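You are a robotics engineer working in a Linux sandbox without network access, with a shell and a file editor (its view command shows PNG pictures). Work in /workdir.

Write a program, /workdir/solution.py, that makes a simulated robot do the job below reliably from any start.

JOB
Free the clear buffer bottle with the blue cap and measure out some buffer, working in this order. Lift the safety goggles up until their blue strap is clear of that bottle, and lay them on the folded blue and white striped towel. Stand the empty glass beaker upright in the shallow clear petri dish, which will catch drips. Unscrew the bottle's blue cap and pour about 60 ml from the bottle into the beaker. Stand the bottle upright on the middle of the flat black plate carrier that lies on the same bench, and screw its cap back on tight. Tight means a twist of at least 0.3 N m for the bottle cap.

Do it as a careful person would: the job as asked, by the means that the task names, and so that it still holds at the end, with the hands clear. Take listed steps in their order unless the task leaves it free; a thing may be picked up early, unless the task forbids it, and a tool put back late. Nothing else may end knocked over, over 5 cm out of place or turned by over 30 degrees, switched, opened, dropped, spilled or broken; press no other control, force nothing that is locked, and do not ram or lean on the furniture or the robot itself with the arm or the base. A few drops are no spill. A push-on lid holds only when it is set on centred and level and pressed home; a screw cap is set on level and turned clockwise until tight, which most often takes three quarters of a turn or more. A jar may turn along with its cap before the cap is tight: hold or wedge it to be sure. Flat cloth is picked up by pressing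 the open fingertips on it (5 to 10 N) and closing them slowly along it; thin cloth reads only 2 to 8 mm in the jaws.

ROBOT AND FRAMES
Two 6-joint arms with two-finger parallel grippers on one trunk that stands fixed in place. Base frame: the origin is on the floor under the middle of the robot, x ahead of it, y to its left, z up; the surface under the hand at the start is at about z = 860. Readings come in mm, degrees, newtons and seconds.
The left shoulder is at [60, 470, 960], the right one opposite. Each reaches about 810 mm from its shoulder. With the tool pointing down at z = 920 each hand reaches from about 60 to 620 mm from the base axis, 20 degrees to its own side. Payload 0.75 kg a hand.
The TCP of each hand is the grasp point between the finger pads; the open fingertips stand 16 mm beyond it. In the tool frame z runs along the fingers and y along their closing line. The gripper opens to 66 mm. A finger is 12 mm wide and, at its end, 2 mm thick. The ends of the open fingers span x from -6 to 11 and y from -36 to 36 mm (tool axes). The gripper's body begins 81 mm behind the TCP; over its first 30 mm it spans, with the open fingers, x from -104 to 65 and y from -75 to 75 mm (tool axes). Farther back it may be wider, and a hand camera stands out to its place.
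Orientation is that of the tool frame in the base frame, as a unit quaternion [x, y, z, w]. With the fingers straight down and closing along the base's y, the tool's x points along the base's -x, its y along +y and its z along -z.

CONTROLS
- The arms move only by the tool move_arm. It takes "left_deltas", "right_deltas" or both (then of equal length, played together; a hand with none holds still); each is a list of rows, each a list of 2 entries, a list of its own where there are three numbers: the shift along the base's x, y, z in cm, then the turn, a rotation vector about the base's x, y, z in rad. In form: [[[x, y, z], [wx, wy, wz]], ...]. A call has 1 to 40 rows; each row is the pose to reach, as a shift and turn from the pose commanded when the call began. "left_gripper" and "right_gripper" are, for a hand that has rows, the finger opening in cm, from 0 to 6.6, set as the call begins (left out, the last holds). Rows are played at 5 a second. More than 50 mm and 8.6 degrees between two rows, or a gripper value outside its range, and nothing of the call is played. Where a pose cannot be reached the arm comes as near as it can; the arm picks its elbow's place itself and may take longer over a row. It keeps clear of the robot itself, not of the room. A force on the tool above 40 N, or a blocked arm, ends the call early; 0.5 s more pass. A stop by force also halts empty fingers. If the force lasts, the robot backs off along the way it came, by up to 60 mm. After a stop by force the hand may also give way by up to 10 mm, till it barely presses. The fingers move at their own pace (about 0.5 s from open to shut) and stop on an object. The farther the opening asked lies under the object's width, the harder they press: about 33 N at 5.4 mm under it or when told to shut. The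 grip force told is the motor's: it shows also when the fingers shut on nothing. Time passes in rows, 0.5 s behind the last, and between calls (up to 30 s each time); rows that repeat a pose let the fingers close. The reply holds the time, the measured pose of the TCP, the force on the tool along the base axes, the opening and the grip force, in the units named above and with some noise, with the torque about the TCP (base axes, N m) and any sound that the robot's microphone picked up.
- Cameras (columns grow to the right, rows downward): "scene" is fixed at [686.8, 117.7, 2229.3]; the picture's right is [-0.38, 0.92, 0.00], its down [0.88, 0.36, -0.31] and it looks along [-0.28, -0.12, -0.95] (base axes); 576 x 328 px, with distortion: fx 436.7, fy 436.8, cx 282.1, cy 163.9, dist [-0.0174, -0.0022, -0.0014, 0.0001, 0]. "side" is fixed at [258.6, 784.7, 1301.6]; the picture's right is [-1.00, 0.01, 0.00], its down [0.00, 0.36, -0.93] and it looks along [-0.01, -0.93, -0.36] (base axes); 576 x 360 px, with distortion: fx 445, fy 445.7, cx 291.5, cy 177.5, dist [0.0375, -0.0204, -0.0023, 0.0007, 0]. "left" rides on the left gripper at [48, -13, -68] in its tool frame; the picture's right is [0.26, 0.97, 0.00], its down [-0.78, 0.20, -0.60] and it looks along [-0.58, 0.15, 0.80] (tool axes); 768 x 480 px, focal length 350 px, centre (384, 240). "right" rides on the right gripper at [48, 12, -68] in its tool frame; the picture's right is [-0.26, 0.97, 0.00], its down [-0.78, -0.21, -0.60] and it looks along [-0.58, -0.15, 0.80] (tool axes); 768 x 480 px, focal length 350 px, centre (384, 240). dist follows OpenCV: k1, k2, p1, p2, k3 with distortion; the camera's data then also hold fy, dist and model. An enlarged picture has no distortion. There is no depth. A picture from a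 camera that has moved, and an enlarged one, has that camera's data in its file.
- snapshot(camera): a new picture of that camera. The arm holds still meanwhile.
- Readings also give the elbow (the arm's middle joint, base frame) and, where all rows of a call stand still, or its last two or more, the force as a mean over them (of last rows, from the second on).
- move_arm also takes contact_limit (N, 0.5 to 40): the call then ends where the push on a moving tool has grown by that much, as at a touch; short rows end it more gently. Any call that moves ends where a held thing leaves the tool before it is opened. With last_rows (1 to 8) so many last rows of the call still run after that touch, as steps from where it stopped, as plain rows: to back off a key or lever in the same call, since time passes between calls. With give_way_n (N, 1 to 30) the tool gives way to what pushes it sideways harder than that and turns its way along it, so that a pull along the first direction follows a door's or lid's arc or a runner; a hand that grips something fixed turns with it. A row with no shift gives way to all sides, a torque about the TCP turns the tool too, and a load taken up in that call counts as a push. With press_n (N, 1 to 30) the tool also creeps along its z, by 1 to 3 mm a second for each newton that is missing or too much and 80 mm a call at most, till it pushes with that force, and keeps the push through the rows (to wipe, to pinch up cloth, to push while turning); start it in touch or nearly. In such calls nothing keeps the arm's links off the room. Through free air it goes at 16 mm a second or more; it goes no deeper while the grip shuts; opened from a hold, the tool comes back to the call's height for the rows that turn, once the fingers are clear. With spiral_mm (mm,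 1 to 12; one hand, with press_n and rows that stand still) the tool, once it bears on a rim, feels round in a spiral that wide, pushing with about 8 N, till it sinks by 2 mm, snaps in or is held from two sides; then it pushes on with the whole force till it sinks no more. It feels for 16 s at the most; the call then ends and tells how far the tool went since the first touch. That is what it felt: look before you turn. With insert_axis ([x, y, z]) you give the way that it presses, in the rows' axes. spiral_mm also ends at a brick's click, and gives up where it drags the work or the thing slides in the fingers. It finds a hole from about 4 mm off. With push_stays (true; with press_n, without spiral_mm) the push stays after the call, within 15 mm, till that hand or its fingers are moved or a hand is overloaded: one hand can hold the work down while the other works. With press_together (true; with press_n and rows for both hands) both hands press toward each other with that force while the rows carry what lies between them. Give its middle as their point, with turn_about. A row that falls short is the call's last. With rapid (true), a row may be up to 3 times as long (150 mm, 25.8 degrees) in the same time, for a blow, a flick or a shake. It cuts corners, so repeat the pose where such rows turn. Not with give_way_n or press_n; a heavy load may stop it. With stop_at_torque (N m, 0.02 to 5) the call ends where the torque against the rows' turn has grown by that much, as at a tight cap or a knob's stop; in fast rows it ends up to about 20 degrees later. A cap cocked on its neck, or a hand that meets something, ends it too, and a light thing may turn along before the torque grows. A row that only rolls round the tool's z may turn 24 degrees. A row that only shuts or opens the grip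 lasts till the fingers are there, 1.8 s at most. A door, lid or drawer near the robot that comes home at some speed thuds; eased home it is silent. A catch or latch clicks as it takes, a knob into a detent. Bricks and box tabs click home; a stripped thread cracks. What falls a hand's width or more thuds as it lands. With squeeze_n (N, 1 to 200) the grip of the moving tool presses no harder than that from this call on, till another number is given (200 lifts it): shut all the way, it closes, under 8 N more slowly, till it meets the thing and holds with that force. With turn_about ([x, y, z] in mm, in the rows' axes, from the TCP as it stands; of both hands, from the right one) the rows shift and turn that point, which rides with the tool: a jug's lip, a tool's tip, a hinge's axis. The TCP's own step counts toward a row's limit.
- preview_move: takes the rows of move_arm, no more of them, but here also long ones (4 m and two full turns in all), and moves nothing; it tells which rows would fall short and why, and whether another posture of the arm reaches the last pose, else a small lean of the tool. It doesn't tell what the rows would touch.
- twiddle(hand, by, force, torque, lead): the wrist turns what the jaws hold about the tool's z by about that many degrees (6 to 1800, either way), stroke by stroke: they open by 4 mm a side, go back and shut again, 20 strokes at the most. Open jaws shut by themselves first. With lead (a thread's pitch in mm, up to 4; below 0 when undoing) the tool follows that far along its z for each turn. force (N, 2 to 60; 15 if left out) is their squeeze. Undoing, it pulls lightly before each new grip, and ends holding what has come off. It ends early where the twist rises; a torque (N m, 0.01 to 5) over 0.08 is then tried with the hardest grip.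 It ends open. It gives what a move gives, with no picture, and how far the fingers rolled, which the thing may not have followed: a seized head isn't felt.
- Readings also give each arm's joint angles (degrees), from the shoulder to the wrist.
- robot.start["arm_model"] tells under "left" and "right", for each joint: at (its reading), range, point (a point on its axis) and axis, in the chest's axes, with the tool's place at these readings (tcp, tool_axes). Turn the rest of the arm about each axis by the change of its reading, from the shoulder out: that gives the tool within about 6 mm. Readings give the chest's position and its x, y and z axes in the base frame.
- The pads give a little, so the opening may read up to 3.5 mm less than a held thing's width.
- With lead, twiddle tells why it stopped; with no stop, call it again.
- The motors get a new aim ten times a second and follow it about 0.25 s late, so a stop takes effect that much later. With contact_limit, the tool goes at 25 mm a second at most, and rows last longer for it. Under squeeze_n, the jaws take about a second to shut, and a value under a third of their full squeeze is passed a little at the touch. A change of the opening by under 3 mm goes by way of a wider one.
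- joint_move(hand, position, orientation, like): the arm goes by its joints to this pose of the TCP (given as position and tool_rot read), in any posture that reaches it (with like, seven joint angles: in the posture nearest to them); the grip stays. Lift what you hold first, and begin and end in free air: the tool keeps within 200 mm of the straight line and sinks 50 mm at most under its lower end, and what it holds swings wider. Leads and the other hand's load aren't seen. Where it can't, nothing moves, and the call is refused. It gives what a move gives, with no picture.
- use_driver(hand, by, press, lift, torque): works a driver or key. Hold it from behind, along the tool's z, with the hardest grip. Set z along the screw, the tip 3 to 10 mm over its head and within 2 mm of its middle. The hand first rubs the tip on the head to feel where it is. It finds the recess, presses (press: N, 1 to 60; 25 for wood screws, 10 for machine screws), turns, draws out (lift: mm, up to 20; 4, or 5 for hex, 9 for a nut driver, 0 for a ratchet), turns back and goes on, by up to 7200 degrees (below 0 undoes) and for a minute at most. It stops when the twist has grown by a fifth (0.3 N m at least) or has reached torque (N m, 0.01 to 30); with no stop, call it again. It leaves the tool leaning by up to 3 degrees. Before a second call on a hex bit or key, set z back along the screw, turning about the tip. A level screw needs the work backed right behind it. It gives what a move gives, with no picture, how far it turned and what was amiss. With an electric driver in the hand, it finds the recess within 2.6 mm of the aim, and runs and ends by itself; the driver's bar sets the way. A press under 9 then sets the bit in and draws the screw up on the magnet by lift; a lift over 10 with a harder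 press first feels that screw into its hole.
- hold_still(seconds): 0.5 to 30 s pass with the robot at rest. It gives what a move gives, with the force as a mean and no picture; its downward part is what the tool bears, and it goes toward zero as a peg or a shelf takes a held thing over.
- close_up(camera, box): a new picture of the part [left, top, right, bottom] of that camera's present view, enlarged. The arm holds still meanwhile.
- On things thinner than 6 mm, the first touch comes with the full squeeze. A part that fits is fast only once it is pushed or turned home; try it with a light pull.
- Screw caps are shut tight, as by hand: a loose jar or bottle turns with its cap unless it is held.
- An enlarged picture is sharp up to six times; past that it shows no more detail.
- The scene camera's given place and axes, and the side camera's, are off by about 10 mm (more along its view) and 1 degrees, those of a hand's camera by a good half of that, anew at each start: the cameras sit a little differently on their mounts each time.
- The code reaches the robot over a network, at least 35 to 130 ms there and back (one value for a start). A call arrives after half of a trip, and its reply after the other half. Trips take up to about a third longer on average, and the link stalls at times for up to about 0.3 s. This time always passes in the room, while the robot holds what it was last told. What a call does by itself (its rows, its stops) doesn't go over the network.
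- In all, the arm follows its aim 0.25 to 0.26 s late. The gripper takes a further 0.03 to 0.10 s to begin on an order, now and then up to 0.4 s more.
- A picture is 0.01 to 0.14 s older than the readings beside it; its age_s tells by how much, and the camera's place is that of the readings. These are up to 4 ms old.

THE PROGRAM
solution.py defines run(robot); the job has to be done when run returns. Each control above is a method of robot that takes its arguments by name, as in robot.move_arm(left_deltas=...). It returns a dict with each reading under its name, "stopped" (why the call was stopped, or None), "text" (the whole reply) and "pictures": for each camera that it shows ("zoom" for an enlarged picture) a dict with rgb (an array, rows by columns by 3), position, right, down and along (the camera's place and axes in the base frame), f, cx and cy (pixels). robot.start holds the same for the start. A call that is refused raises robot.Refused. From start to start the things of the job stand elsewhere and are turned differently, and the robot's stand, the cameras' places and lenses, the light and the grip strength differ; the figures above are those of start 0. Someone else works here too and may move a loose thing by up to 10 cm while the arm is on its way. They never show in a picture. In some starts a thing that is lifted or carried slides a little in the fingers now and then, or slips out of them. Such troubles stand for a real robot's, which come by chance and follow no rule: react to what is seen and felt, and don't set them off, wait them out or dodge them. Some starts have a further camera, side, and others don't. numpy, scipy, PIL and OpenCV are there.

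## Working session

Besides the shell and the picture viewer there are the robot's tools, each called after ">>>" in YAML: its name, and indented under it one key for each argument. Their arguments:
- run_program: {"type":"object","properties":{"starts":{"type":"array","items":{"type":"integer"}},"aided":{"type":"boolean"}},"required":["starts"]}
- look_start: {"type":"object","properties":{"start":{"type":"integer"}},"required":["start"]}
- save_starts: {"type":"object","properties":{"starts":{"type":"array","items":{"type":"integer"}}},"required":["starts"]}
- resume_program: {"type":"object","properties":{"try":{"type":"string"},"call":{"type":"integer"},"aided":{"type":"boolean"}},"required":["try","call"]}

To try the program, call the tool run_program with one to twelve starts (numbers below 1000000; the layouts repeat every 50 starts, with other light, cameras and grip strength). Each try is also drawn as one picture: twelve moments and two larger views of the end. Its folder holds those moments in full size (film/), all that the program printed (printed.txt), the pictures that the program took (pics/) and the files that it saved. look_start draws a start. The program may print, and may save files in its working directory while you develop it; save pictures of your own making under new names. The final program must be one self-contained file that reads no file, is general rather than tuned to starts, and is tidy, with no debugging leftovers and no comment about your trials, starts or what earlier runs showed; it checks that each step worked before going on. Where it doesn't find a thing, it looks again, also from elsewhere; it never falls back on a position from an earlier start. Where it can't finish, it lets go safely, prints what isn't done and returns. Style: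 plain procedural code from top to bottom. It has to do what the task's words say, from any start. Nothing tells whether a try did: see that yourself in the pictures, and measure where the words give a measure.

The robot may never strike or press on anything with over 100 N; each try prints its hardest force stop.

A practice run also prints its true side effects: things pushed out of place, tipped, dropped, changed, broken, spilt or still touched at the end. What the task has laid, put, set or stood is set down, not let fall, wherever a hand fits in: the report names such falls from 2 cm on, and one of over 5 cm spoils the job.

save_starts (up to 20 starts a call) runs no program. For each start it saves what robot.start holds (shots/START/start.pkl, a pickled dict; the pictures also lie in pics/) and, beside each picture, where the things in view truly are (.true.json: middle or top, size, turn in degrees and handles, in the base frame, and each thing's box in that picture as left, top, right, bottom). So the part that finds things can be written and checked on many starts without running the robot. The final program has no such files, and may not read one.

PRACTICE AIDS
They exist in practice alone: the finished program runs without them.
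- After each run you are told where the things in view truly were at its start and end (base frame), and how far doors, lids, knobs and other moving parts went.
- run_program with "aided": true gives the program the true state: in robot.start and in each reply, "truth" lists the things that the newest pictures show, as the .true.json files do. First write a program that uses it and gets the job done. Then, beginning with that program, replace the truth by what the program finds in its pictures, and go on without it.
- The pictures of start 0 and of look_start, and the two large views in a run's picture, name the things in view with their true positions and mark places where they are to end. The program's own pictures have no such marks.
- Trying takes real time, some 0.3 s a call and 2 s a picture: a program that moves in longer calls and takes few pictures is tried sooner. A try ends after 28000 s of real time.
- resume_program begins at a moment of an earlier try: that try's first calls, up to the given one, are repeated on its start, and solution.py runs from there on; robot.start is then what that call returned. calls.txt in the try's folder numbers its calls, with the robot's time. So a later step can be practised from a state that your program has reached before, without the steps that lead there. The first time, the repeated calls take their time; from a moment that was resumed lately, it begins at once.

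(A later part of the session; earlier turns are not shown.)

View /tmp/m.png

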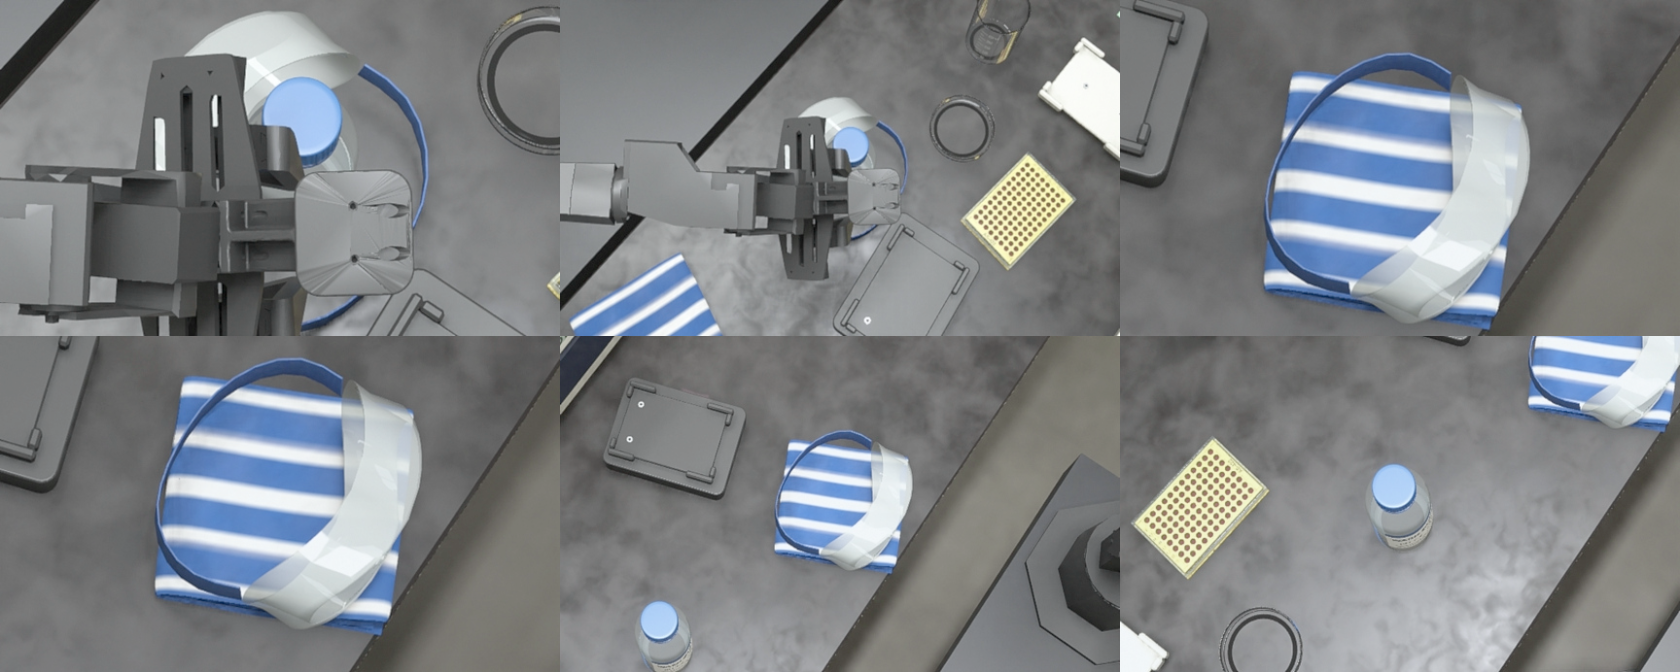

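```bash
cd /workdir && wc -l src/*.py dev/*.py && cat src/f_job.py
```

```text
   184 src/a_arm.py
   123 src/b_move.py
   165 src/b_plan.py
   108 src/c_cam.py
   174 src/d_cal.py
   218 src/e_see.py
   705 src/f_job.py
    99 dev/ba0.py
    62 dev/ba1.py
    41 dev/boxfit.py
    16 dev/cal2.py
    49 dev/cal3.py
     3 dev/cal4.py
    20 dev/cal5.py
     4 dev/cams.py
    17 dev/chk0.py
    12 dev/crop.py
   112 dev/dbg.py
     9 dev/ed.py
    22 dev/exp1.py
    15 dev/exp10.py
    25 dev/exp11.py
    32 dev/exp12.py
    15 dev/exp13.py
    25 dev/exp14.py
    13 dev/exp15.py
     2 dev/exp16.py
     7 dev/exp17.py
    34 dev/exp2.py
    14 dev/exp3.py
    27 dev/exp4.py
    22 dev/exp5.py
    17 dev/exp6.py
    20 dev/exp7.py
    14 dev/exp8.py
    17 dev/exp9.py
     2 dev/exp_tmp.py
    56 dev/fake.py
    22 dev/fing0.py
    16 dev/fr0.py
    17 dev/fr1.py
    27 dev/fr2.py
    14 dev/intr.py
    19 dev/kin.py
    11 dev/lay.py
     4 dev/lay2.py
    59 dev/lib0.py
    12 dev/model0.py
    33 dev/model1.py
    15 dev/mont.py
    21 dev/off.py
    20 dev/p1.py
    14 dev/p2.py
     6 dev/p3.py
    16 dev/p4.py
    20 dev/ph.py
    19 dev/plot.py
    10 dev/reach.py
    22 dev/summ.py
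    11 dev/v1.py
    11 dev/v10.py
     6 dev/v11.py
    27 dev/v2.py
    20 dev/v3.py
    26 dev/v4.py
    18 dev/v5.py
    28 dev/v6.py
    18 dev/v7.py
    11 dev/v8.py
    11 dev/v9.py
    19 dev/vis0.py
    24 dev/x.py
    12 dev/x2.py
    10 dev/x3.py
  3149 total


# ---------------------------------------------------------------- handling

GAPS = {"goggles": (1.5, 12), "beaker": (0.9, 8), "bottle": (53, 63), "cap": (36, 46)}  # of fingers that hold a thing


def by_closeness(values, wanted):
    return sorted(values, key=lambda value: abs(value - wanted))


def headings(hand, point, widest, step, bias=0):
    """Headings for a hand at a point: first straight out from its shoulder, then ever more across."""
    return [heading(point - SHOULDER[hand]) + turn for turn in by_closeness(range(-widest, widest + 1, step), bias)]


def facing_of(pose):
    return heading(pose[1][:, 1]) - 90


def from_above(pose, *heights, back=0):
    """A way down to a pose, which may begin some distance back."""
    way = [shifted(pose, height * UP) for height in heights] + [pose]
    return [shifted(way[0], -back * level(facing_of(pose)))] * (back > 0) + way


def reach_for(hand, name, plan, own_camera=True):
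    """Go to the beginning of a plan's best way to a thing, look from there, and return the way to where it is now."""
    for _ in range(3):
        before = things[name]
        way = go_to_best(hand, plan())
        look(name, *[hand] * own_camera)
        shift = things[name][0] - before[0]
        if length(shift) < 10 and degrees_between(things[name][1], before[1]) < 15:
            return [shifted(pose, shift) for pose in way]
    raise Trouble(f"the {name} does not stay in its place")


def holds(hand, name):
    return GAPS[name][0] <= gap(hand) <= GAPS[name][1]


def take(hand, name, planned):
    """Shut the fingers on a thing, which they centre between them."""
    grip(hand, 0)
    if not holds(hand, name):
        raise Trouble(f"the {hand} hand has no good hold of the {name}")
    seen_from_hand = inverse(pose_of(hand))
    aside = place(seen_from_hand, planned[0])[1]
    held[hand] = name, shifted(compose(seen_from_hand, things[name]), [0, -aside, 0])
    DEBUG('take', name, gap(hand), err(hand, planned), hold_error(hand))


def holding(hand, pose):
    """The tool pose that gives the held thing a pose."""
    return compose(pose, inverse(held[hand][1]))


def set_down(hand, pose, force=3.0):
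    """Lower the held thing to just over its place, then press it lightly on."""
    approach(hand, shifted(pose, 3 * UP), UP)
    DEBUG('over', err(hand, pose), hold_error(hand))
    slide(hand, pose, step=1.5, push=-force * UP)
    DEBUG('down', err(hand, pose), hold_error(hand))


def let_go(hand, opening, floor):
    name = held[hand][0]
    foot, axes = where(name)
    things[name] = at(foot, floor), rot_z(np.radians(heading(axes[:, 0])))
    del held[hand]
    rest(hand)
    grip(hand, opening)


def standing_ways(hand, foot, widest, height, back):
    """Ways to stand the held thing upright on a place, turned as suits the arm."""
    own = facing_of(holding(hand, (foot, np.eye(3))))
    return [from_above(holding(hand, (foot, rot_z(np.radians(towards - own)))), height, back=back)
            for towards in headings(hand, foot, widest, widest // 12)]


def sight(shape, foot):
    """Where the scene camera sees the foot of a blue ring that should stand at a place."""
    view = close_up("scene", foot + SHAPES[shape][0][0][0] * UP, 50)
    view["clear"][:] = 1
    score, middle, _ = find_shape(shape, [view], foot[:2] - 15, foot[:2] + 15, foot[2])
    keep('sight', (shape, view, foot)); DEBUG('sight', shape, round(score, 2), middle - foot, middle, true_place({'cap': 'cap', 'base': 'beaker'}.get(shape, 'bottle')))
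    if score < 0.4:
        raise Trouble(f"the {shape} is not to be seen")
    return middle


def rise(hand):
    """Raise a hand till it and its load are clear of everything."""
    for _ in range(6):
        if clearance(hand, [joints(hand)], gap(hand), held.get(hand)) < 15:
            slide(hand, shifted(pose_of(hand), 30 * UP), step=8)


def withdraw(hand):
    grip(hand, min(gap(hand) + 16, 66))
    rise(hand)
    park(hand)


def put_aside(hand):
    """Stand the held thing on the nearest free part of the bench's front."""
    here = where(held[hand][0])[0]
    for spot in sorted(grid((300, -400), (460, 420), 40, BENCH).reshape(-1, 3), key=lambda spot: length(spot - here)):
        entries = ranked(hand, standing_ways(hand, spot, 60, 40, 0)[::3], gap(hand), held[hand], ["bench"])
        if entries and entries[0][0] > 0.4:
            set_down(hand, go_to_best(hand, entries)[-1])
            let_go(hand, gap(hand), BENCH)
            return withdraw(hand)
    raise Trouble("there is no free place on the bench")


def apart(a, b):
    return length((things[a][0] - things[b][0])[:2])


# ---------------------------------------------------------------- the goggles

TOWEL_TOP = BENCH + 16
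STRAP_GRIP, STRAP_HEADING = np.array([52.0, -63.0, 28.5]), 42  # in the goggles' frame


def strap_ways():
    """Ways to pinch the goggles' strap, with the fingers along it and leaning outward, and to lift it over the bottle."""
    for side, turn, pitch, raised in itertools.product((1, -1), (0, 180), (24, 30), (0, 10, 20)):
        point, along = STRAP_GRIP * [1, side, 1], side * STRAP_HEADING
        lean = rot(np.radians(15 * side) * level(along))
        poses = [(point + height * UP, lean @ tool(along + turn, pitch + more))
                 for height, more in ((175 + raised, raised), (60, 0), (0, 0))]
        yield [compose(things["goggles"], pose) for pose in poses]


def towel_ways():
    """Ways to lay the goggles on the towel, with their low strap towards the carrier if possible."""
    towards = heading(things["carrier"][0] - things["towel"][0])
    for turn in by_closeness(range(-180, 180, 15), 0):
        yield from_above(holding("right", (at(things["towel"][0], TOWEL_TOP), rot_z(np.radians(towards + turn)))), 60)


def move_goggles():
    if "right" not in held:
        grip("right", 40)
        way = reach_for("right", "goggles", lambda: ranked("right", strap_ways(), 40, None, ["goggles"]), own_camera=False)
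        slide("right", way[1])
        approach("right", way[2], UP)
        closing = way[2][1][:, 1]
        things["goggles"] = turned(things["goggles"], way[2][0], np.cross(at(closing, 0), closing))
        take("right", "goggles", way[2])
        slide("right", *way[1::-1], step=10)
    way = go_to_best("right", ranked("right", towel_ways(), gap("right"), held["right"], ["towel"]))
    set_down("right", way[-1])
    let_go("right", 34, TOWEL_TOP)
    slide("right", shifted(pose_of("right"), 90 * UP))
    park("right")
    bare = things["towel"]
    look("goggles")
    look("towel")
    if length(things["towel"][0] - bare[0]) < 35:
        things["towel"] = bare
    if apart("goggles", "towel") > 30:
        raise Trouble("the goggles are not on the towel")


# ---------------------------------------------------------------- the beaker

DISH_FLOOR = BENCH + 4


def rim_ways():
    """Ways to pinch the beaker's wall, of the kind with which the dish is in best reach too."""
    def ways(foot, pitch, side):
        for towards in headings("left", foot, 120, 20):
            wall, axes = foot + 84 * UP + 33.5 * side * level(towards + 90), tool(towards, pitch)
            yield from_above((wall - axes @ [4.5, 0, 0], axes), 50, back=50)

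    def merit(kind):
        return min(max([0] + [entry[0] for entry in ranked("left", ways(foot, *kind), 26, None, ["beaker"])])
                   for foot in (things["beaker"][0], at(things["dish"][0], DISH_FLOOR)))

    return ways(things["beaker"][0], *max(itertools.product((0, 20), (1, -1)), key=merit))


def move_beaker():
    if "left" not in held:
        grip("left", 26)
        way = reach_for("left", "beaker", lambda: ranked("left", rim_ways(), 26, None, ["beaker"]))
        slide("left", way[1])
        approach("left", way[2], UP)
        take("left", "beaker", way[2])
        slide("left", shifted(way[2], 40 * UP), step=8)
    way = reach_for("left", "dish", lambda: ranked(
        "left", standing_ways("left", at(things["dish"][0], DISH_FLOOR), 120, 36, 90), 8, held["left"], ["dish"]))
    foot = where("beaker")[0]
    score, seen, _ = find_shape("base", [keep('beaker', snapshot("left"))], foot[:2] - 15, foot[:2] + 15, foot[2])
    slip = (seen - foot) * (score > 0.4)
    DEBUG('sight base', score, seen - foot, hold_error('left'))
    slide("left", shifted(way[1], -slip), step=12)
    set_down("left", shifted(way[2], -slip))
    if (pose_of("left")[0] - way[2][0])[2] > 6:
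        slide("left", shifted(way[1], -slip), step=8)
        put_aside("left")
        raise Trouble("the beaker does not sink into the dish")
    let_go("left", 26, DISH_FLOOR)
    slide("left", shifted(pose_of("left"), 65 * UP), step=10)
    park("left")
    look("beaker")
    look("dish")
    DEBUG('placed', apart('beaker', 'dish'), tr(now['last'], 'lab beaker', 'petri dish'))
    if apart("beaker", "dish") > 9:
        raise Trouble("the beaker is not in the dish")


# ---------------------------------------------------------------- the carrier

CARRIER_TOP = BENCH + 24
EASY_REACH = {"left": 736, "right": 645}


def from_shoulder(hand, point):
    return length((point - SHOULDER[hand])[:2])


def off_carrier(points, middles):
    """How far points lie from the carrier as it passes through some places."""
    local = (points[:, None] - np.reshape(middles, (-1, 3))) @ things["carrier"][1]
    return np.maximum(np.abs(local[..., 0] - 4.5) - 83.5, np.abs(local[..., 1]) - 61).min(1)


def strain(points):
    """How far places lie beyond where both hands work together with ease."""
    def distance(a, b):
        return np.linalg.norm((a - b)[..., :2], axis=-1)

    beyond = [distance(points, SHOULDER[hand]) - EASY_REACH[hand] for hand in HANDS]
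    left_hand = points + (SHOULDER["left"] - points) * 85 / distance(points, SHOULDER["left"])[..., None]
    by_beaker = [150 - distance(points, things["dish"][0]), 128 - distance(left_hand, things["dish"][0])]
    return np.maximum(np.max(beyond + by_beaker, 0), 0)


def working_places():
    """Where the bottle can stand to be opened, and where the carrier can be drawn for both hands to reach it."""
    bottle, carrier = things["bottle"][0], things["carrier"][0]
    points = clutter()
    points = np.vstack([points[off_carrier(points, carrier) > 12]] +
                       [place(things[name], SKINS[name]) for name in ("towel", "goggles", "dish")])
    spots = grid(bottle[:2] - 90, bottle[:2] + 91, 15, BENCH).reshape(-1, 3)
    spot_costs = (np.linalg.norm(spots - bottle, axis=1) + 4 * strain(spots)
                  + 20 * np.maximum(55 - cdist(spots, points).min(1), 0))
    goals = grid(carrier[:2] - [240, 120], carrier[:2] + [24, 240], 12, BENCH).reshape(-1, 3)
    goals = goals[strain(goals) == 0] if strain(carrier) > 10 else [carrier]
    options = []
    for goal in goals:
        lane = np.linspace(carrier, goal, 8)[1:]
        costs = spot_costs + 20 * np.maximum(53 - off_carrier(spots, lane), 0)
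        crowding = np.sort(np.maximum(22 - off_carrier(points, lane), 0))[-5:].mean()
        options.append((costs.min() + length(goal - carrier) + 10 * crowding, spots[costs.argmin()], goal))
    return min(options, key=lambda option: option[0])[1:]


def drag_ways(goal):
    """Ways to press the open fingertips on the carrier and to draw it to a goal; beside the bottle if that is on it."""
    middle, axes = things["carrier"]
    shift, loaded = at(goal - middle, 0), apart("bottle", "carrier") < 40
    places = [axes @ [x, y, 0] for x, y in itertools.product(range(-54, 55, 9), range(-36, 37, 9))] if loaded else [0 * UP]
    for offset in sorted(places, key=lambda offset: -offset @ shift):
        for towards, pitch in itertools.product(headings("right", middle + shift / 2, 80, 10), (30, 40, 50, 20)):
            tips = np.array([offset + side * 34 * level(towards + 90) for side in (-1, 1)])
            if (np.abs(tips @ axes)[:, :2] < [60, 40]).all() and not (loaded and np.linalg.norm(tips, axis=1).min() < 44):
                hand_axes = tool(towards, pitch)
                start = at(middle + offset, CARRIER_TOP) - hand_axes @ [8, 0, 16], hand_axes
                way = from_above(start, 50, back=70)
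                if not loaded or ranked("right", [way], 66, None, ["carrier"]):
                    yield way + from_above(shifted(start, shift), 50)[::-1]


def drag_carrier(goal):
    for _ in range(4):
        if length((things["carrier"][0] - goal)[:2]) < 14:
            return
        loaded = apart("bottle", "carrier") < 40
        grip("right", 66)
        way = reach_for("right", "carrier", lambda: ranked(
            "right", drag_ways(goal), 66, ("bottle", None) if loaded else None, ["carrier"]), own_camera=False)
        now.setdefault("carrier home", things["carrier"][0])
        slide("right", *way[:-3])
        approach("right", shifted(way[-3], 3 * UP), UP)
        for force in (5, 10, 15):
            slide("right", way[-3], push=-force * UP)
        along = unit(way[-2][0] - way[-3][0])
        DEBUG('pressed', err('right', way[-3]), st('right')[4], true_place('carrier'))
        for pose in between(way[-3], way[-2], 50, 90):
            slide("right", pose, step=5, push=4 * along - 15 * UP)
        call('snapshot', camera='scene'); DEBUG('dragged', err('right', pose), st('right')[4], true_place('carrier'))
        rest("right")
        slide("right", shifted(pose_of("right"), 50 * UP), step=10)
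        for name in ("bottle", "carrier")[not loaded:]:
            things[name] = at(goal, things[name][0][2]), things[name][1]
        park("right")
        look("carrier")
    raise Trouble("the carrier does not follow the fingers")
< truncated lines 383-411 >
...kes])

    return sorted([(merit * room(path), way, path) for merit, way, path in entries], key=lambda entry: -entry[0])


def body_ways(foot):
    """Ways to bring the left fingers round the bottle's neck and down its body."""
    for towards in headings("left", foot, 60, 6):
        yield from_above((foot + 75 * UP + 15 * level(towards), tool(towards, 80)), 65, back=70)


def hold_bottle():
    if "left" not in held:
        grip("left", 66)
        way = reach_for("left", "bottle", lambda: leaving_room(
            ranked("left", body_ways(things["bottle"][0]), 66, None, ["bottle"]), things["bottle"][0]), own_camera=False)
        slide("left", way[1])
        approach("left", way[2], UP)
        take("left", "bottle", way[2])
        rest("left")


def make_room():
    """Bring the bottle and the carrier to where both hands can work on them."""
    if "left" in held:
        put_aside("left")
    search(["bottle", "carrier"])
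    spot, goal = working_places()
    now["cap pitch"] = np.interp(max(from_shoulder("right", point) for point in (spot, goal)), (580, 645), (48, 57))
    DEBUG('places', spot - things["bottle"][0], goal - things['carrier'][0], now["cap pitch"])
    hold_bottle()
    if length(spot - things["bottle"][0]) > 10:
        slide("left", shifted(pose_of("left"), 25 * UP), step=8)
        entries = ranked("left", standing_ways("left", spot, 60, 25, 0), gap("left"), held["left"], ["bench"])
        set_down("left", go_to_best("left", leaving_room(entries, spot))[-1])
        settle_bottle(BENCH)
    drag_carrier(goal)


def settle_bottle(floor):
    """Let the bottle stand by itself for a moment, and hold it again."""
    let_go("left", 66, floor)
    call("hold_still", seconds=1.5)
    take("left", "bottle", pose_of("left"))


def neck_foot():
    """Where an upright bottle would stand whose neck is where the held one's is."""
    return place(where("bottle"), 143 * UP) - 143 * UP


def steady_bottle(shape):
    """Press the held bottle lightly on what it stands on, and see exactly where it is."""
    rest("left", -4 * UP)
    things["bottle"] = sight(shape, at(neck_foot(), things["bottle"][0][2])), np.eye(3)
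    held["left"] = "bottle", compose(inverse(pose_of("left")), things["bottle"])


def stroke(angles, risen, rise):
    """The right hand's poses on the cap at some headings, as it goes along the thread."""
    return [shifted(cap_grip(things["bottle"][0], angle), (risen + rise * k / (len(angles) - 1)) * UP)
            for k, angle in enumerate(angles)]


def grip_cap(poses):
    approach("right", poses[0], UP)
    grip("right", 0)
    if not holds("right", "cap"):
        raise Trouble("the right hand has no good hold of the cap")


def comes_off(pose):
    """Pull lightly on the gripped cap, and tell whether it follows."""
    before = pose_of("right")[0] - neck_foot()
    slide("right", shifted(pose, 15 * UP), step=3, push=0 * UP)
    DEBUG('pull', pose_of("right")[0] - neck_foot() - before, st('right')[4])
    if (pose_of("right")[0] - neck_foot() - before)[2] > 8.5:
        return True
    slide("right", pose, push=0 * UP)
    return False


def unscrew_cap(at_least):
    """Undo the cap stroke by stroke, and from some degrees on try whether it is free."""
    hold_bottle()
    steady_bottle("bottle")
    way = go_to_best("right", ranked("right", stroke_ways(neck_foot(), 1), 56, None, ["bottle"]))
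    grip("right", 56)
    span = degrees_between(way[0][1], way[-1][1])
    angles = facing_of(way[0]) + np.linspace(0, span, 9)
    for undone in np.arange(0, 600, span):
        risen = min(undone, THREAD) * LEAD
        poses = stroke(angles, risen, span * LEAD)
        if undone:
            grip("right", 54)
            slide("right", *poses[-2::-1], turn=8)
        grip_cap(poses)
        in_hand = compose(inverse(pose_of("right")), (neck_foot() + (135 + risen) * UP, np.eye(3)))
        now["cap loosened"] = True
        slide("right", *poses[1:], turn=4.5, push=1.5 * UP)
        call('snapshot', camera='scene'); DEBUG('stroke', round(undone + span), err('right', poses[-1]), st('right')[4], rel())
        if undone + span >= at_least and comes_off(poses[-1]):
            held["right"], now["open"] = ("cap", in_hand), True
            return slide("right", way[-1], step=8)
    raise Trouble("the cap does not come off")


def open_bottle():
    if "right" not in held:
        unscrew_cap(0 if "cap loosened" in now else THREAD - 30)
    DEBUG('cap', hold_error('right'))
    park("right")


# ---------------------------------------------------------------- pouring

DRY_TILT = 60  # up to which the bottle keeps its buffer


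def pour_pose(towards, side, tilt):
    """The tool's pose with the bottle tilted sideways; its lip nears the beaker's mouth as the tilt grows."""
    own = facing_of(holding("left", (UP, np.eye(3))))
    tip = rot(level(towards) * np.radians(-side * tilt))
    across = level(towards + 90 * side)
    short, over = (np.interp(tilt, (0, 40, 60, 95), values) for values in ((100, 50, 10, 10), (95, 76, 56, 30)))
    lip = things["beaker"][0] - short * across + (95 + over) * UP
    return holding("left", (lip - tip @ (18.5 * across + 148 * UP), tip @ rot_z(np.radians(towards - own))))


def pour_kinds():
    return [(towards, side) for side in (-1, 1) for towards in headings("left", things["beaker"][0], 60, 10)]


def pour_ways():
    return [[pour_pose(*kind, tilt) for tilt in (0, 20, 40, DRY_TILT, 95)] for kind in pour_kinds()]


def watching_ways():
    """Poses from which the right hand's camera looks at the beaker's lower part from low down, beside the cap."""
    eye, axes = model["right", "camera"]
    ray, foot = axes @ unit([-0.56, -0.33, 1]), things["beaker"][0]
    for distance, towards in itertools.product((220, 260, 300, 350, 400, 450), headings("right", foot, 48, 8)):
        pitch = min(range(30, 90), key=lambda pitch: abs((tool(0, pitch) @ ray)[2] + SLOPE))
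        axes = tool(towards - heading(tool(0, pitch) @ ray), pitch)
        yield [(foot + 20 * UP - axes @ (eye + distance * ray), axes)]


SLOPE = 0.17


def start_pour():
    global SLOPE; SLOPE = (0.17, 0.38)[int(now["whole", "scene"]["f"] * 10) % 2]; DEBUG('slope', SLOPE)
    hold_bottle()
    look("beaker")
    rise("left")
    ways = pour_ways()
    way = go_to_best("left", ranked("left", ways, gap("left"), held["left"], ["beaker"]))
    now["kind"] = pour_kinds()[[w is way for w in ways].index(True)]
    DEBUG('pour', now['kind'], hold_error('left'))
    slide("left", *way[1:3])
    go_to_best("right", ranked("right", watching_ways(), gap("right"), held["right"]))
    rest("right")
    DEBUG('watch', where('cap')[0] - things['beaker'][0], facing_of(pose_of('right')))


def tip_bottle(degrees):
    """Tilt the bottle further by the wrist's last joint alone."""
    turn = np.radians([0, 0, 0, 0, 0, -now["kind"][1] * degrees])
    if command("left", [aim["left"] + turn * part for part in np.linspace(0, 1, int(abs(degrees) / 3) + 2)[1:]]):
        raise Trouble("the left arm was stopped as it poured")


def test_pour():
    now['beaker at pour'] = things['beaker'][0]
    pose = pour_pose(*now["kind"], DRY_TILT)
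    slide("left", pose, step=6, turn=3)
    rest("left")
    keep('whole', snapshot('right'))
    for step in (0, 8, 6, 4, 2, 1.5, 1.5, 1.2, 1.2, -24):
        tip_bottle(step)
        call("hold_still", seconds=3.0)
        v = keep('pour', close_up("right", things["beaker"][0] + 22 * UP, 45))
        DEBUG('tilt', (pose_of('left')[0] - pose[0]).round(1), v['pose'][0], hold_error('left'))
    park("right")
    slide("left", *[pour_pose(*now["kind"], tilt) for tilt in (40, 20, 0)])


# ---------------------------------------------------------------- closing the bottle

def stand_bottle():
    def plan():
        foot = at(things["carrier"][0], CARRIER_TOP)
        ways = standing_ways("left", foot, 36, 25, 100)
        return leaving_room(ranked("left", ways, gap("left"), held["left"], ["carrier"]), foot)

    hold_bottle()
    rise("left")
    way = reach_for("left", "carrier", plan, own_camera=False)
    slide("left", way[1])
    set_down("left", way[2])
    settle_bottle(CARRIER_TOP)
    steady_bottle("collar")
    centre_bottle("collar")


def centre_bottle(shape):
    """Shift the held bottle till it stands on the carrier's middle."""
    for _ in range(3):
        if apart("bottle", "carrier") < 5:
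            return
        goal = shifted(pose_of("left"), at(things["carrier"][0] - things["bottle"][0], 0))
        slide("left", shifted(pose_of("left"), 12 * UP), shifted(goal, 12 * UP), step=4)
        set_down("left", goal)
        steady_bottle(shape)
    raise Trouble("the bottle does not stay on the carrier's middle")


def check_cap():
    """See how the cap sits in the fingers. Returns by how many degrees it has tipped in them."""
    before = held["right"][1]
    view = snapshot("right")
    hold, score = cap_in_hand(view, before)
    keep('cap', (view, before, hold))
    if score < 0.5:
        raise Trouble("the cap is not to be seen in the hand")
    held["right"] = "cap", hold
    DEBUG('cap in hand', round(score, 2), place(hold, 8 * UP) - place(before, 8 * UP), round(degrees_between(before[1], hold[1])), hold_error('right'))
    return degrees_between(before[1], hold[1])


def cap_height():
    return (where("cap")[0] - neck_foot())[2]


def set_cap_on():
    """Try the level cap on the neck, each time after a look and a little further afield, till it sinks in.

    Returns the headings of a stroke that begins there.
    """
    check_cap()
    for _ in range(3):
        way = go_to_best("right", ranked("right", stroke_ways(neck_foot(), -1), gap("right"), None, ["bottle"]))
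        if check_cap() < 3:
            break
    angles = facing_of(way[0]) - np.linspace(0, degrees_between(way[0][1], way[-1][1]), 9)
    for trial in range(14):
        aside = 0.75 * np.sqrt(max(trial - 1, 0)) * level(137.5 * trial)
        approach("right", shifted(cap_grip(neck_foot(), angles[0]), 18 * UP + aside), UP)
        foot, axes = where("cap")
        held["right"] = "cap", compose(inverse(pose_of("right")), (sight("cap", foot), axes))
        seat = cap_grip(neck_foot(), angles[0])
        slide("right", shifted(seat, 15.5 * UP + aside), step=1.5)
        DEBUG('over neck', aside, where('cap')[0] - neck_foot(), rel())
        slide("right", shifted(seat, 7 * UP + aside), step=1.5, push=-1.5 * UP)
        DEBUG('  on neck', where('cap')[0] - neck_foot(), rel(), st('right')[4])
        if cap_height() < 145.5:
            slide("right", shifted(seat, 3 * UP), step=1.5, push=-4 * UP)
            DEBUG('  in neck', where('cap')[0] - neck_foot(), rel(), st('right')[4])
            if cap_height() < 142.5:
                return angles
        slide("right", shifted(pose_of("right"), (155 - cap_height()) * UP), step=3, push=0 * UP)
    raise Trouble("the cap does not go on the neck")


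def screw_cap(angles):
    """Screw the cap down stroke by stroke, till it resists one stroke and, gripped afresh, a short one too."""
    span, done, part, resisted = angles[0] - angles[-1], 0, 0, False
    while done < 2 * THREAD:
        poses = stroke(angles, max(THREAD - done, 0) * LEAD, -span * LEAD)
        if held.pop("right", None) is None:
            grip("right", 54)
            slide("right", *poses[int(part / span * (len(poses) - 1))::-1], turn=8)
            grip_cap(poses)
        now["open"] = False
        stopped = glide("right", poses[1:4 if resisted else None], turn=3, push=-3 * UP, stop_at_torque=0.45)
        if stopped and "torque" not in stopped:
            raise Trouble(f"the right arm was {stopped}")
        resists = stopped or now["right_torque"][2] > 0.45
        if resisted and resists:
            DEBUG('screw tight', round(done), st('right')[6], rel())
            if done < 0.6 * THREAD:
                raise Trouble("the cap sticks on the neck")
            return
        part = min(degrees_between(pose_of("right")[1], poses[0][1]), span)
        done, resisted = done + part, resists
        call('snapshot', camera='scene'); DEBUG('screw', round(done), st('right')[6], rel())
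    raise Trouble("the cap does not get tight")


def close_bottle():
    if "right" not in held:
        unscrew_cap(0)
    screw_cap(set_cap_on())
    grip("right", 56)
    slide("right", shifted(pose_of("right"), 35 * UP), step=8)
    park("right")


def leave_bottle():
    hold_bottle()
    steady_bottle("bottle")
    centre_bottle("bottle")
    let_go("left", 66, CARRIER_TOP)
    slide("left", *from_above(pose_of("left"), 65, back=70)[1::-1], step=10)
    park("left")
    look("bottle")
    if apart("bottle", "carrier") > 12:
        raise Trouble("the bottle is not on the carrier's middle")


def return_carrier():
    """Draw the carrier, and the bottle on it, back to about where it lay."""
    back = now.get("carrier home", things["carrier"][0]) - things["carrier"][0]
    if length(back) > 28:
        drag_carrier(things["carrier"][0] + back - 10 * unit(back))
        look("bottle")
        DEBUG('end', apart('bottle', 'carrier'), true_place('bottle'), true_place('carrier'))


# ---------------------------------------------------------------- the job

def prepare():
    for shift in ([0, 0, 0], [30, -20, 15]):
        if calibrate(survey(np.array(shift, float))):
            for hand in HANDS:
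                set_aim(hand, aim[hand])
            search(LEAST_SCORES)
            now["back edge"] = max(foot[0] for foot, _ in things.values()) + 100
            return
    raise Trouble("the cameras' pictures of the bench do not agree")


def floor_under(point):
    if off_carrier(point[None], things["carrier"][0])[0] < -10:
        return CARRIER_TOP
    near = {name: length((point - things[name][0])[:2]) for name in ("towel", "dish")}
    return TOWEL_TOP if near["towel"] < 70 else DISH_FLOOR if near["dish"] < 15 else BENCH


def recover():
    """Take note of what has left the fingers, take the hands away, and find the things anew."""
    call("hold_still", seconds=1.5)
    for hand in HANDS[::-1]:
        rest(hand)
        if hand in held and not holds(hand, held[hand][0]):
            name = held[hand][0]
            foot = where(name)[0]
            things[name] = at(foot, floor_under(foot)), np.eye(3)
            del held[hand]
            DEBUG('lost', name, foot, true_place(name))
        if hand not in held:
            withdraw(hand)
        elif held[hand][0] != "bottle":
            rise(hand)
    for name in set(things) - {"towel"} - {name for name, _ in held.values()}:
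        try:
            look(name)
        except Trouble as trouble:
            DEBUG('retry', trouble)


def attempt(step):
    for trial in range(4):
        try:
            if trial:
                recover()
            step()
            return True
        except (Trouble, now["robot"].Refused) as trouble:
            DEBUG('retry', step.__name__, trouble)
    return False
```

```bash
cd /workdir && sed -n 290,325p src/f_job.py; cat src/a_arm.py src/b_move.py
```

```text
        now.setdefault("carrier home", things["carrier"][0])
        slide("right", *way[:-3])
        approach("right", shifted(way[-3], 3 * UP), UP)
        for force in (5, 10, 15):
            slide("right", way[-3], push=-force * UP)
        along = unit(way[-2][0] - way[-3][0])
        DEBUG('pressed', err('right', way[-3]), st('right')[4], true_place('carrier'))
        for pose in between(way[-3], way[-2], 50, 90):
            slide("right", pose, step=5, push=4 * along - 15 * UP)
        call('snapshot', camera='scene'); DEBUG('dragged', err('right', pose), st('right')[4], true_place('carrier'))
        rest("right")
        slide("right", shifted(pose_of("right"), 50 * UP), step=10)
        for name in ("bottle", "carrier")[not loaded:]:
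            things[name] = at(goal, things[name][0][2]), things[name][1]
        park("right")
        look("carrier")
    raise Trouble("the carrier does not follow the fingers")


# ---------------------------------------------------------------- the bottle and its cap

THREAD, LEAD = 290, 4 / 360  # the cap's thread in degrees, and in mm a degree


def cap_grip(foot, towards):
    """The right hand's pose on the level cap of a bottle: as it holds the cap, or else as it is to grip it."""
    axes = tool(0, now["cap pitch"])
    on_cap = inverse(held["right"][1]) if "right" in held else (8 * UP - axes @ [3.5, 0, 8], axes)
    return compose((foot + 135 * UP, rot_z(np.radians(towards - facing_of(on_cap)))), on_cap)


def stroke_ways(foot, sense):
    """Ways to come down on the cap and to carry it round, the longest first; a sense of 1 is anticlockwise."""
    for span, middle in itertools.product((60, 48, 36), headings("right", foot, 48, 6, 12)):
        poses = [cap_grip(foot, middle + sense * turn) for turn in np.linspace(-span / 2, span / 2, 5)]
        yield from_above(poses[0], 30) + poses[1:-1] + from_above(poses[-1], 30)[::-1]
import itertools

import cv2
import numpy as np
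from scipy import fft
from scipy.spatial.distance import cdist
from scipy.spatial.transform import Rotation

# Lengths are in mm, in the base frame. A pose is a pair (position, rotation matrix).
BENCH = 860.0
WORKSPACE = np.array([[150.0, -620.0], [800.0, 620.0]])
UP = np.array([0.0, 0.0, 1.0])
HANDS = ("left", "right")
SHOULDER = {"left": np.array([60.0, 470.0, 960.0]), "right": np.array([60.0, -470.0, 960.0])}
UPPER_ARM = np.array([60.0, 0.0, 300.0])
FOREARM, HAND_LENGTH = 300.0, 200.0
JOINT_LOW = np.radians([-175, -104, 14, -175, -105, -175])
JOINT_HIGH = np.radians([175, 70, 160, 175, 126, 175])
FRICTION = np.radians([0.2, 1.05, 0.42, 0.15, 0.2, 0.2])  # how far a command leads a moving joint
STIFFNESS = np.array([130, 180, 450, 45, 120, 20]) * 1000.0  # N mm per rad
SAG = np.radians([0, 0.5, 0.6, 0, 0, 0])

now = {}  # the robot and its newest readings
aim = {}  # for each hand, the motor angles last commanded
lead = {}  # how far that command leads the joints for their friction
droop = {}  # and how far beyond that it lies from their true angles in free air
things = {}  # the pose of each thing's foot where it last stood
held = {}  # for each hand that holds a thing, its name and its pose in the tool frame
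model = {}  # the joints' offsets and the true places of shoulders and cameras


class Trouble(Exception):
    """A step did not work."""


# ---------------------------------------------------------------- geometry

def rot(vector):
    return cv2.Rodrigues(np.asarray(vector, float))[0]


def rotvec(matrix):
    return Rotation.from_matrix(matrix).as_rotvec()


def rot_y(angle):
    c, s = np.cos(angle), np.sin(angle)
    return np.array([[c, 0, s], [0, 1, 0], [-s, 0, c]])


def rot_z(angle):
    c, s = np.cos(angle), np.sin(angle)
    return np.array([[c, -s, 0], [s, c, 0], [0, 0, 1]])


def length(vector):
    return float(np.linalg.norm(vector))


def unit(vector):
    return np.asarray(vector, float) / length(vector)


def degrees_between(a, b):
    return float(np.degrees(np.arccos(np.clip((np.sum(a * b) - 1) / 2, -1, 1))))


def heading(vector):
    return float(np.degrees(np.arctan2(vector[1], vector[0])))


def level(degrees):
    return rot_z(np.radians(degrees))[:, 0]


def at(point, z):
    return np.array([point[0], point[1], z], float)


def tool(towards, pitch, roll=0.0):
    """Fingers pointing to a heading, raised by pitch from straight down, and rolled."""
    return rot_z(np.radians(towards)) @ rot_y(np.radians(180 - pitch)) @ rot_z(np.radians(roll))


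def compose(a, b):
    return a[0] + a[1] @ b[0], a[1] @ b[1]


def inverse(a):
    return -a[1].T @ a[0], a[1].T


def place(pose, points):
    return np.asarray(points, float) @ pose[1].T + pose[0]


def shifted(pose, shift):
    return pose[0] + shift, pose[1]


def turned(pose, point, vector):
    turn = rot(vector)
    return point + turn @ (pose[0] - point), turn @ pose[1]


# ---------------------------------------------------------------- kinematics

def links(shoulder, q):
    """The elbow, the wrist and the tool's pose."""
    upper = shoulder[1] @ rot_z(q[0]) @ rot_y(q[1])
    elbow = shoulder[0] + upper @ UPPER_ARM
    fore = upper @ rot_y(q[2])
    wrist = elbow + fore[:, 2] * FOREARM
    axes = fore @ rot_z(q[3]) @ rot_y(q[4]) @ rot_z(q[5])
    return elbow, wrist, (wrist + axes[:, 2] * HAND_LENGTH, axes)


def forward(hand, q):
    return links(model[hand, "shoulder"], q)[2]


def as_told(hand, motor):
    """The pose that the robot itself reckons from motor angles."""
    return links((SHOULDER[hand], np.eye(3)), motor)[2]


def postures(hand, pose):
    """The elbow-up joint angles that reach a pose."""
    position, axes = compose(inverse(model[hand, "shoulder"]), pose)
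    wrist = position - axes[:, 2] * HAND_LENGTH
    upper, crook = length(UPPER_ARM), np.arctan2(UPPER_ARM[0], UPPER_ARM[2])
    cosine = (wrist @ wrist - upper ** 2 - FOREARM ** 2) / (2 * upper * FOREARM)
    if abs(cosine) > 1:
        return []
    bend = np.arccos(cosine)
    lean = np.arctan2(np.hypot(*wrist[:2]), wrist[2])
    lean -= np.arctan2(FOREARM * np.sin(bend), upper + FOREARM * cosine)
    swing = np.arctan2(wrist[1], wrist[0])
    m = (rot_z(swing) @ rot_y(lean + bend)).T @ axes
    found = [np.array([swing, lean - crook, bend + crook, np.arctan2(s * m[1, 2], s * m[0, 2]),
                       s * np.arccos(np.clip(m[2, 2], -1, 1)), np.arctan2(s * m[2, 1], -s * m[2, 0])])
             for s in (1, -1)]
    return [q for q in found if joint_room(hand, q) > 0]


def joint_room(hand, q):
    """Degrees left to the nearest joint end."""
    motor = q - model[hand, "offset"]
    return float(np.degrees(min((motor - JOINT_LOW).min(), (JOINT_HIGH - motor).min())))


def nearest_posture(hand, pose, q):
    return min(postures(hand, pose), key=lambda other: np.abs(other - q).sum(), default=None)


def motor_signs(hand):
    side = -1 if hand == "left" else 1
    return np.array([side, 1, 1, side, 1, side])


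def motor_angles(hand):
    return np.radians(np.delete(now[hand + "_joint angles"], 2)) * motor_signs(hand)


def joints(hand):
    return motor_angles(hand) + model[hand, "offset"]


def reading(hand):
    return np.array(now[hand + "_position"]), Rotation.from_quat(now[hand + "_tool_rot"]).as_matrix()


def rounding(hand, pose):
    """A pose of the robot's telling, relative to the one that its rounded joint angles give."""
    return compose(inverse(as_told(hand, motor_angles(hand))), pose)


def pose_of(hand):
    return compose(forward(hand, joints(hand)), rounding(hand, reading(hand)))


def gap(hand):
    return now[hand + "_finger_gap"]



# ---------------------------------------------------------------- motion

def call(control, **arguments):
    reply = getattr(now["robot"], control)(**arguments)
    now.update({key: value for key, value in reply.items() if key.startswith(HANDS) or key == "time"})
    return reply


def set_aim(hand, motor):
    """Take note of a command that the robot has set by itself."""
    aim[hand], droop[hand] = motor, -SAG - model[hand, "offset"]
    lead[hand] = np.clip(motor - joints(hand) - droop[hand], -FRICTION, FRICTION)


def swing(hand, q):
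    """Let the robot go to a posture by its joints."""
    motor = q - model[hand, "offset"]
    position, axes = as_told(hand, motor)
    call("joint_move", hand=hand, position=position.tolist(), orientation=Rotation.from_matrix(axes).as_quat().tolist(),
         like=np.insert(np.degrees(motor * motor_signs(hand)), 2, 0).tolist())
    set_aim(hand, motor)


def give(hand, q, force):
    """How far the soft joints must be commanded beyond a posture for the tool to push with a force."""
    here = forward(hand, q)[0]
    return np.array([(forward(hand, q + step)[0] - here) @ force for step in 1e-4 * np.eye(6)]) / 1e-4 / STIFFNESS


def command(hand, motors, **options):
    """Play motor angles as rows. Returns why the arm stopped early, or None."""
    poses = [as_told(hand, aim[hand])]
    for motor in motors:
        poses += between(poses[-1], as_told(hand, motor), 48, 8.3)
    poses.append(poses[-1])
    for first in range(0, len(poses) - 1, 40):
        origin = poses[first]
        rows = [[((pose[0] - origin[0]) / 10).tolist(), rotvec(pose[1] @ origin[1].T).tolist()]
                for pose in poses[first + 1:first + 41]]
        stopped = call("move_arm", **{hand + "_deltas": rows}, **options)["stopped"]
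        if stopped:
            set_aim(hand, motor_angles(hand) - SAG)
            return stopped
    aim[hand] = motors[-1]
    return None


def play(hand, path, push=None, **options):
    """Run through true joint angles: in free air, or in touch while pushing with a force. Returns why it stopped."""
    start, motors = joints(hand), []
    for before, q in zip([start] + path, path):
        lead[hand] = np.clip(lead[hand] + 12 * (q - before), -FRICTION, FRICTION)
        motors.append(q + droop[hand] + lead[hand] + (0 if push is None else give(hand, q, push)))
    stopped = command(hand, motors, **options)
    if push is None and not stopped:
        stuck = np.abs(joints(hand) - start) < np.radians(0.15)
        lead[hand] = np.clip(lead[hand] + stuck * (path[-1] - joints(hand)), -FRICTION, FRICTION)
        droop[hand] = aim[hand] - joints(hand) - lead[hand]
    return stopped


def rest(hand, push=0 * UP):
    """Command the place where the arm is, so that it neither springs nor creeps away."""
    lead[hand] = 0 * FRICTION
    play(hand, [joints(hand)], push)


def between(a, b, step, turn):
    """Poses on the straight way from a to b, without a."""
    vector = rotvec(b[1] @ a[1].T)
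    count = int(max(1, np.ceil(length(b[0] - a[0]) / step), np.ceil(np.degrees(length(vector)) / turn)))
    return [(a[0] + (b[0] - a[0]) * k / count, rot(vector * k / count) @ a[1]) for k in range(1, count + 1)]


def track(hand, poses, q, step, turn):
    """Joint angles that go straight from q through poses without a jump, or None."""
    path = []
    for a, b in zip([forward(hand, q)] + poses, poses):
        for pose in between(a, b, step, turn):
            following = nearest_posture(hand, pose, q)
            if following is None or np.abs(following - q).max() > 0.6:
                return None
            q = following
            path.append(q)
    return path


def joint_line(hand, a, b, step=36.0, turn=7.0):
    """Joint angles on the even way from a to b, without a, close enough to be rows."""
    poses = [forward(hand, a + (b - a) * k / 6) for k in range(7)]
    longest = max(max(length(p[0] - n[0]) / step, degrees_between(p[1], n[1]) / turn)
                  for p, n in zip(poses, poses[1:]))
    count = int(max(1, np.ceil(6 * longest), np.ceil(np.degrees(np.abs(b - a).max()) / (1.5 * turn))))
    return [a + (b - a) * k / count for k in range(1, count + 1)]


def glide(hand, poses, step=15.0, turn=4.0, **options):
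    """Move straight through true poses. Returns why the arm stopped early, or None."""
    path = track(hand, poses, joints(hand), step, turn)
    if path is None:
        raise Trouble(f"the {hand} arm cannot follow a straight way")
    return play(hand, path, **options)


def slide(hand, *poses, **options):
    stopped = glide(hand, list(poses), **options)
    if stopped:
        raise Trouble(f"the {hand} arm was {stopped}")


def approach(hand, pose, back):
    """Come to a pose from a direction in ever slower legs, each of which makes up for the last one's miss."""
    for distance, step in ((22, 12), (8, 5), (0, 3)):
        if (pose_of(hand)[0] - pose[0]) @ unit(back) > distance + 4 or distance == 0:
            slide(hand, shifted(pose, distance * unit(back)), step=step)


def grip(hand, opening, **options):
    still = [[[0, 0, 0], [0, 0, 0]]] * 3
    call("move_arm", **{hand + "_deltas": still, hand + "_gripper": opening / 10}, **options)
    return gap(hand)
```

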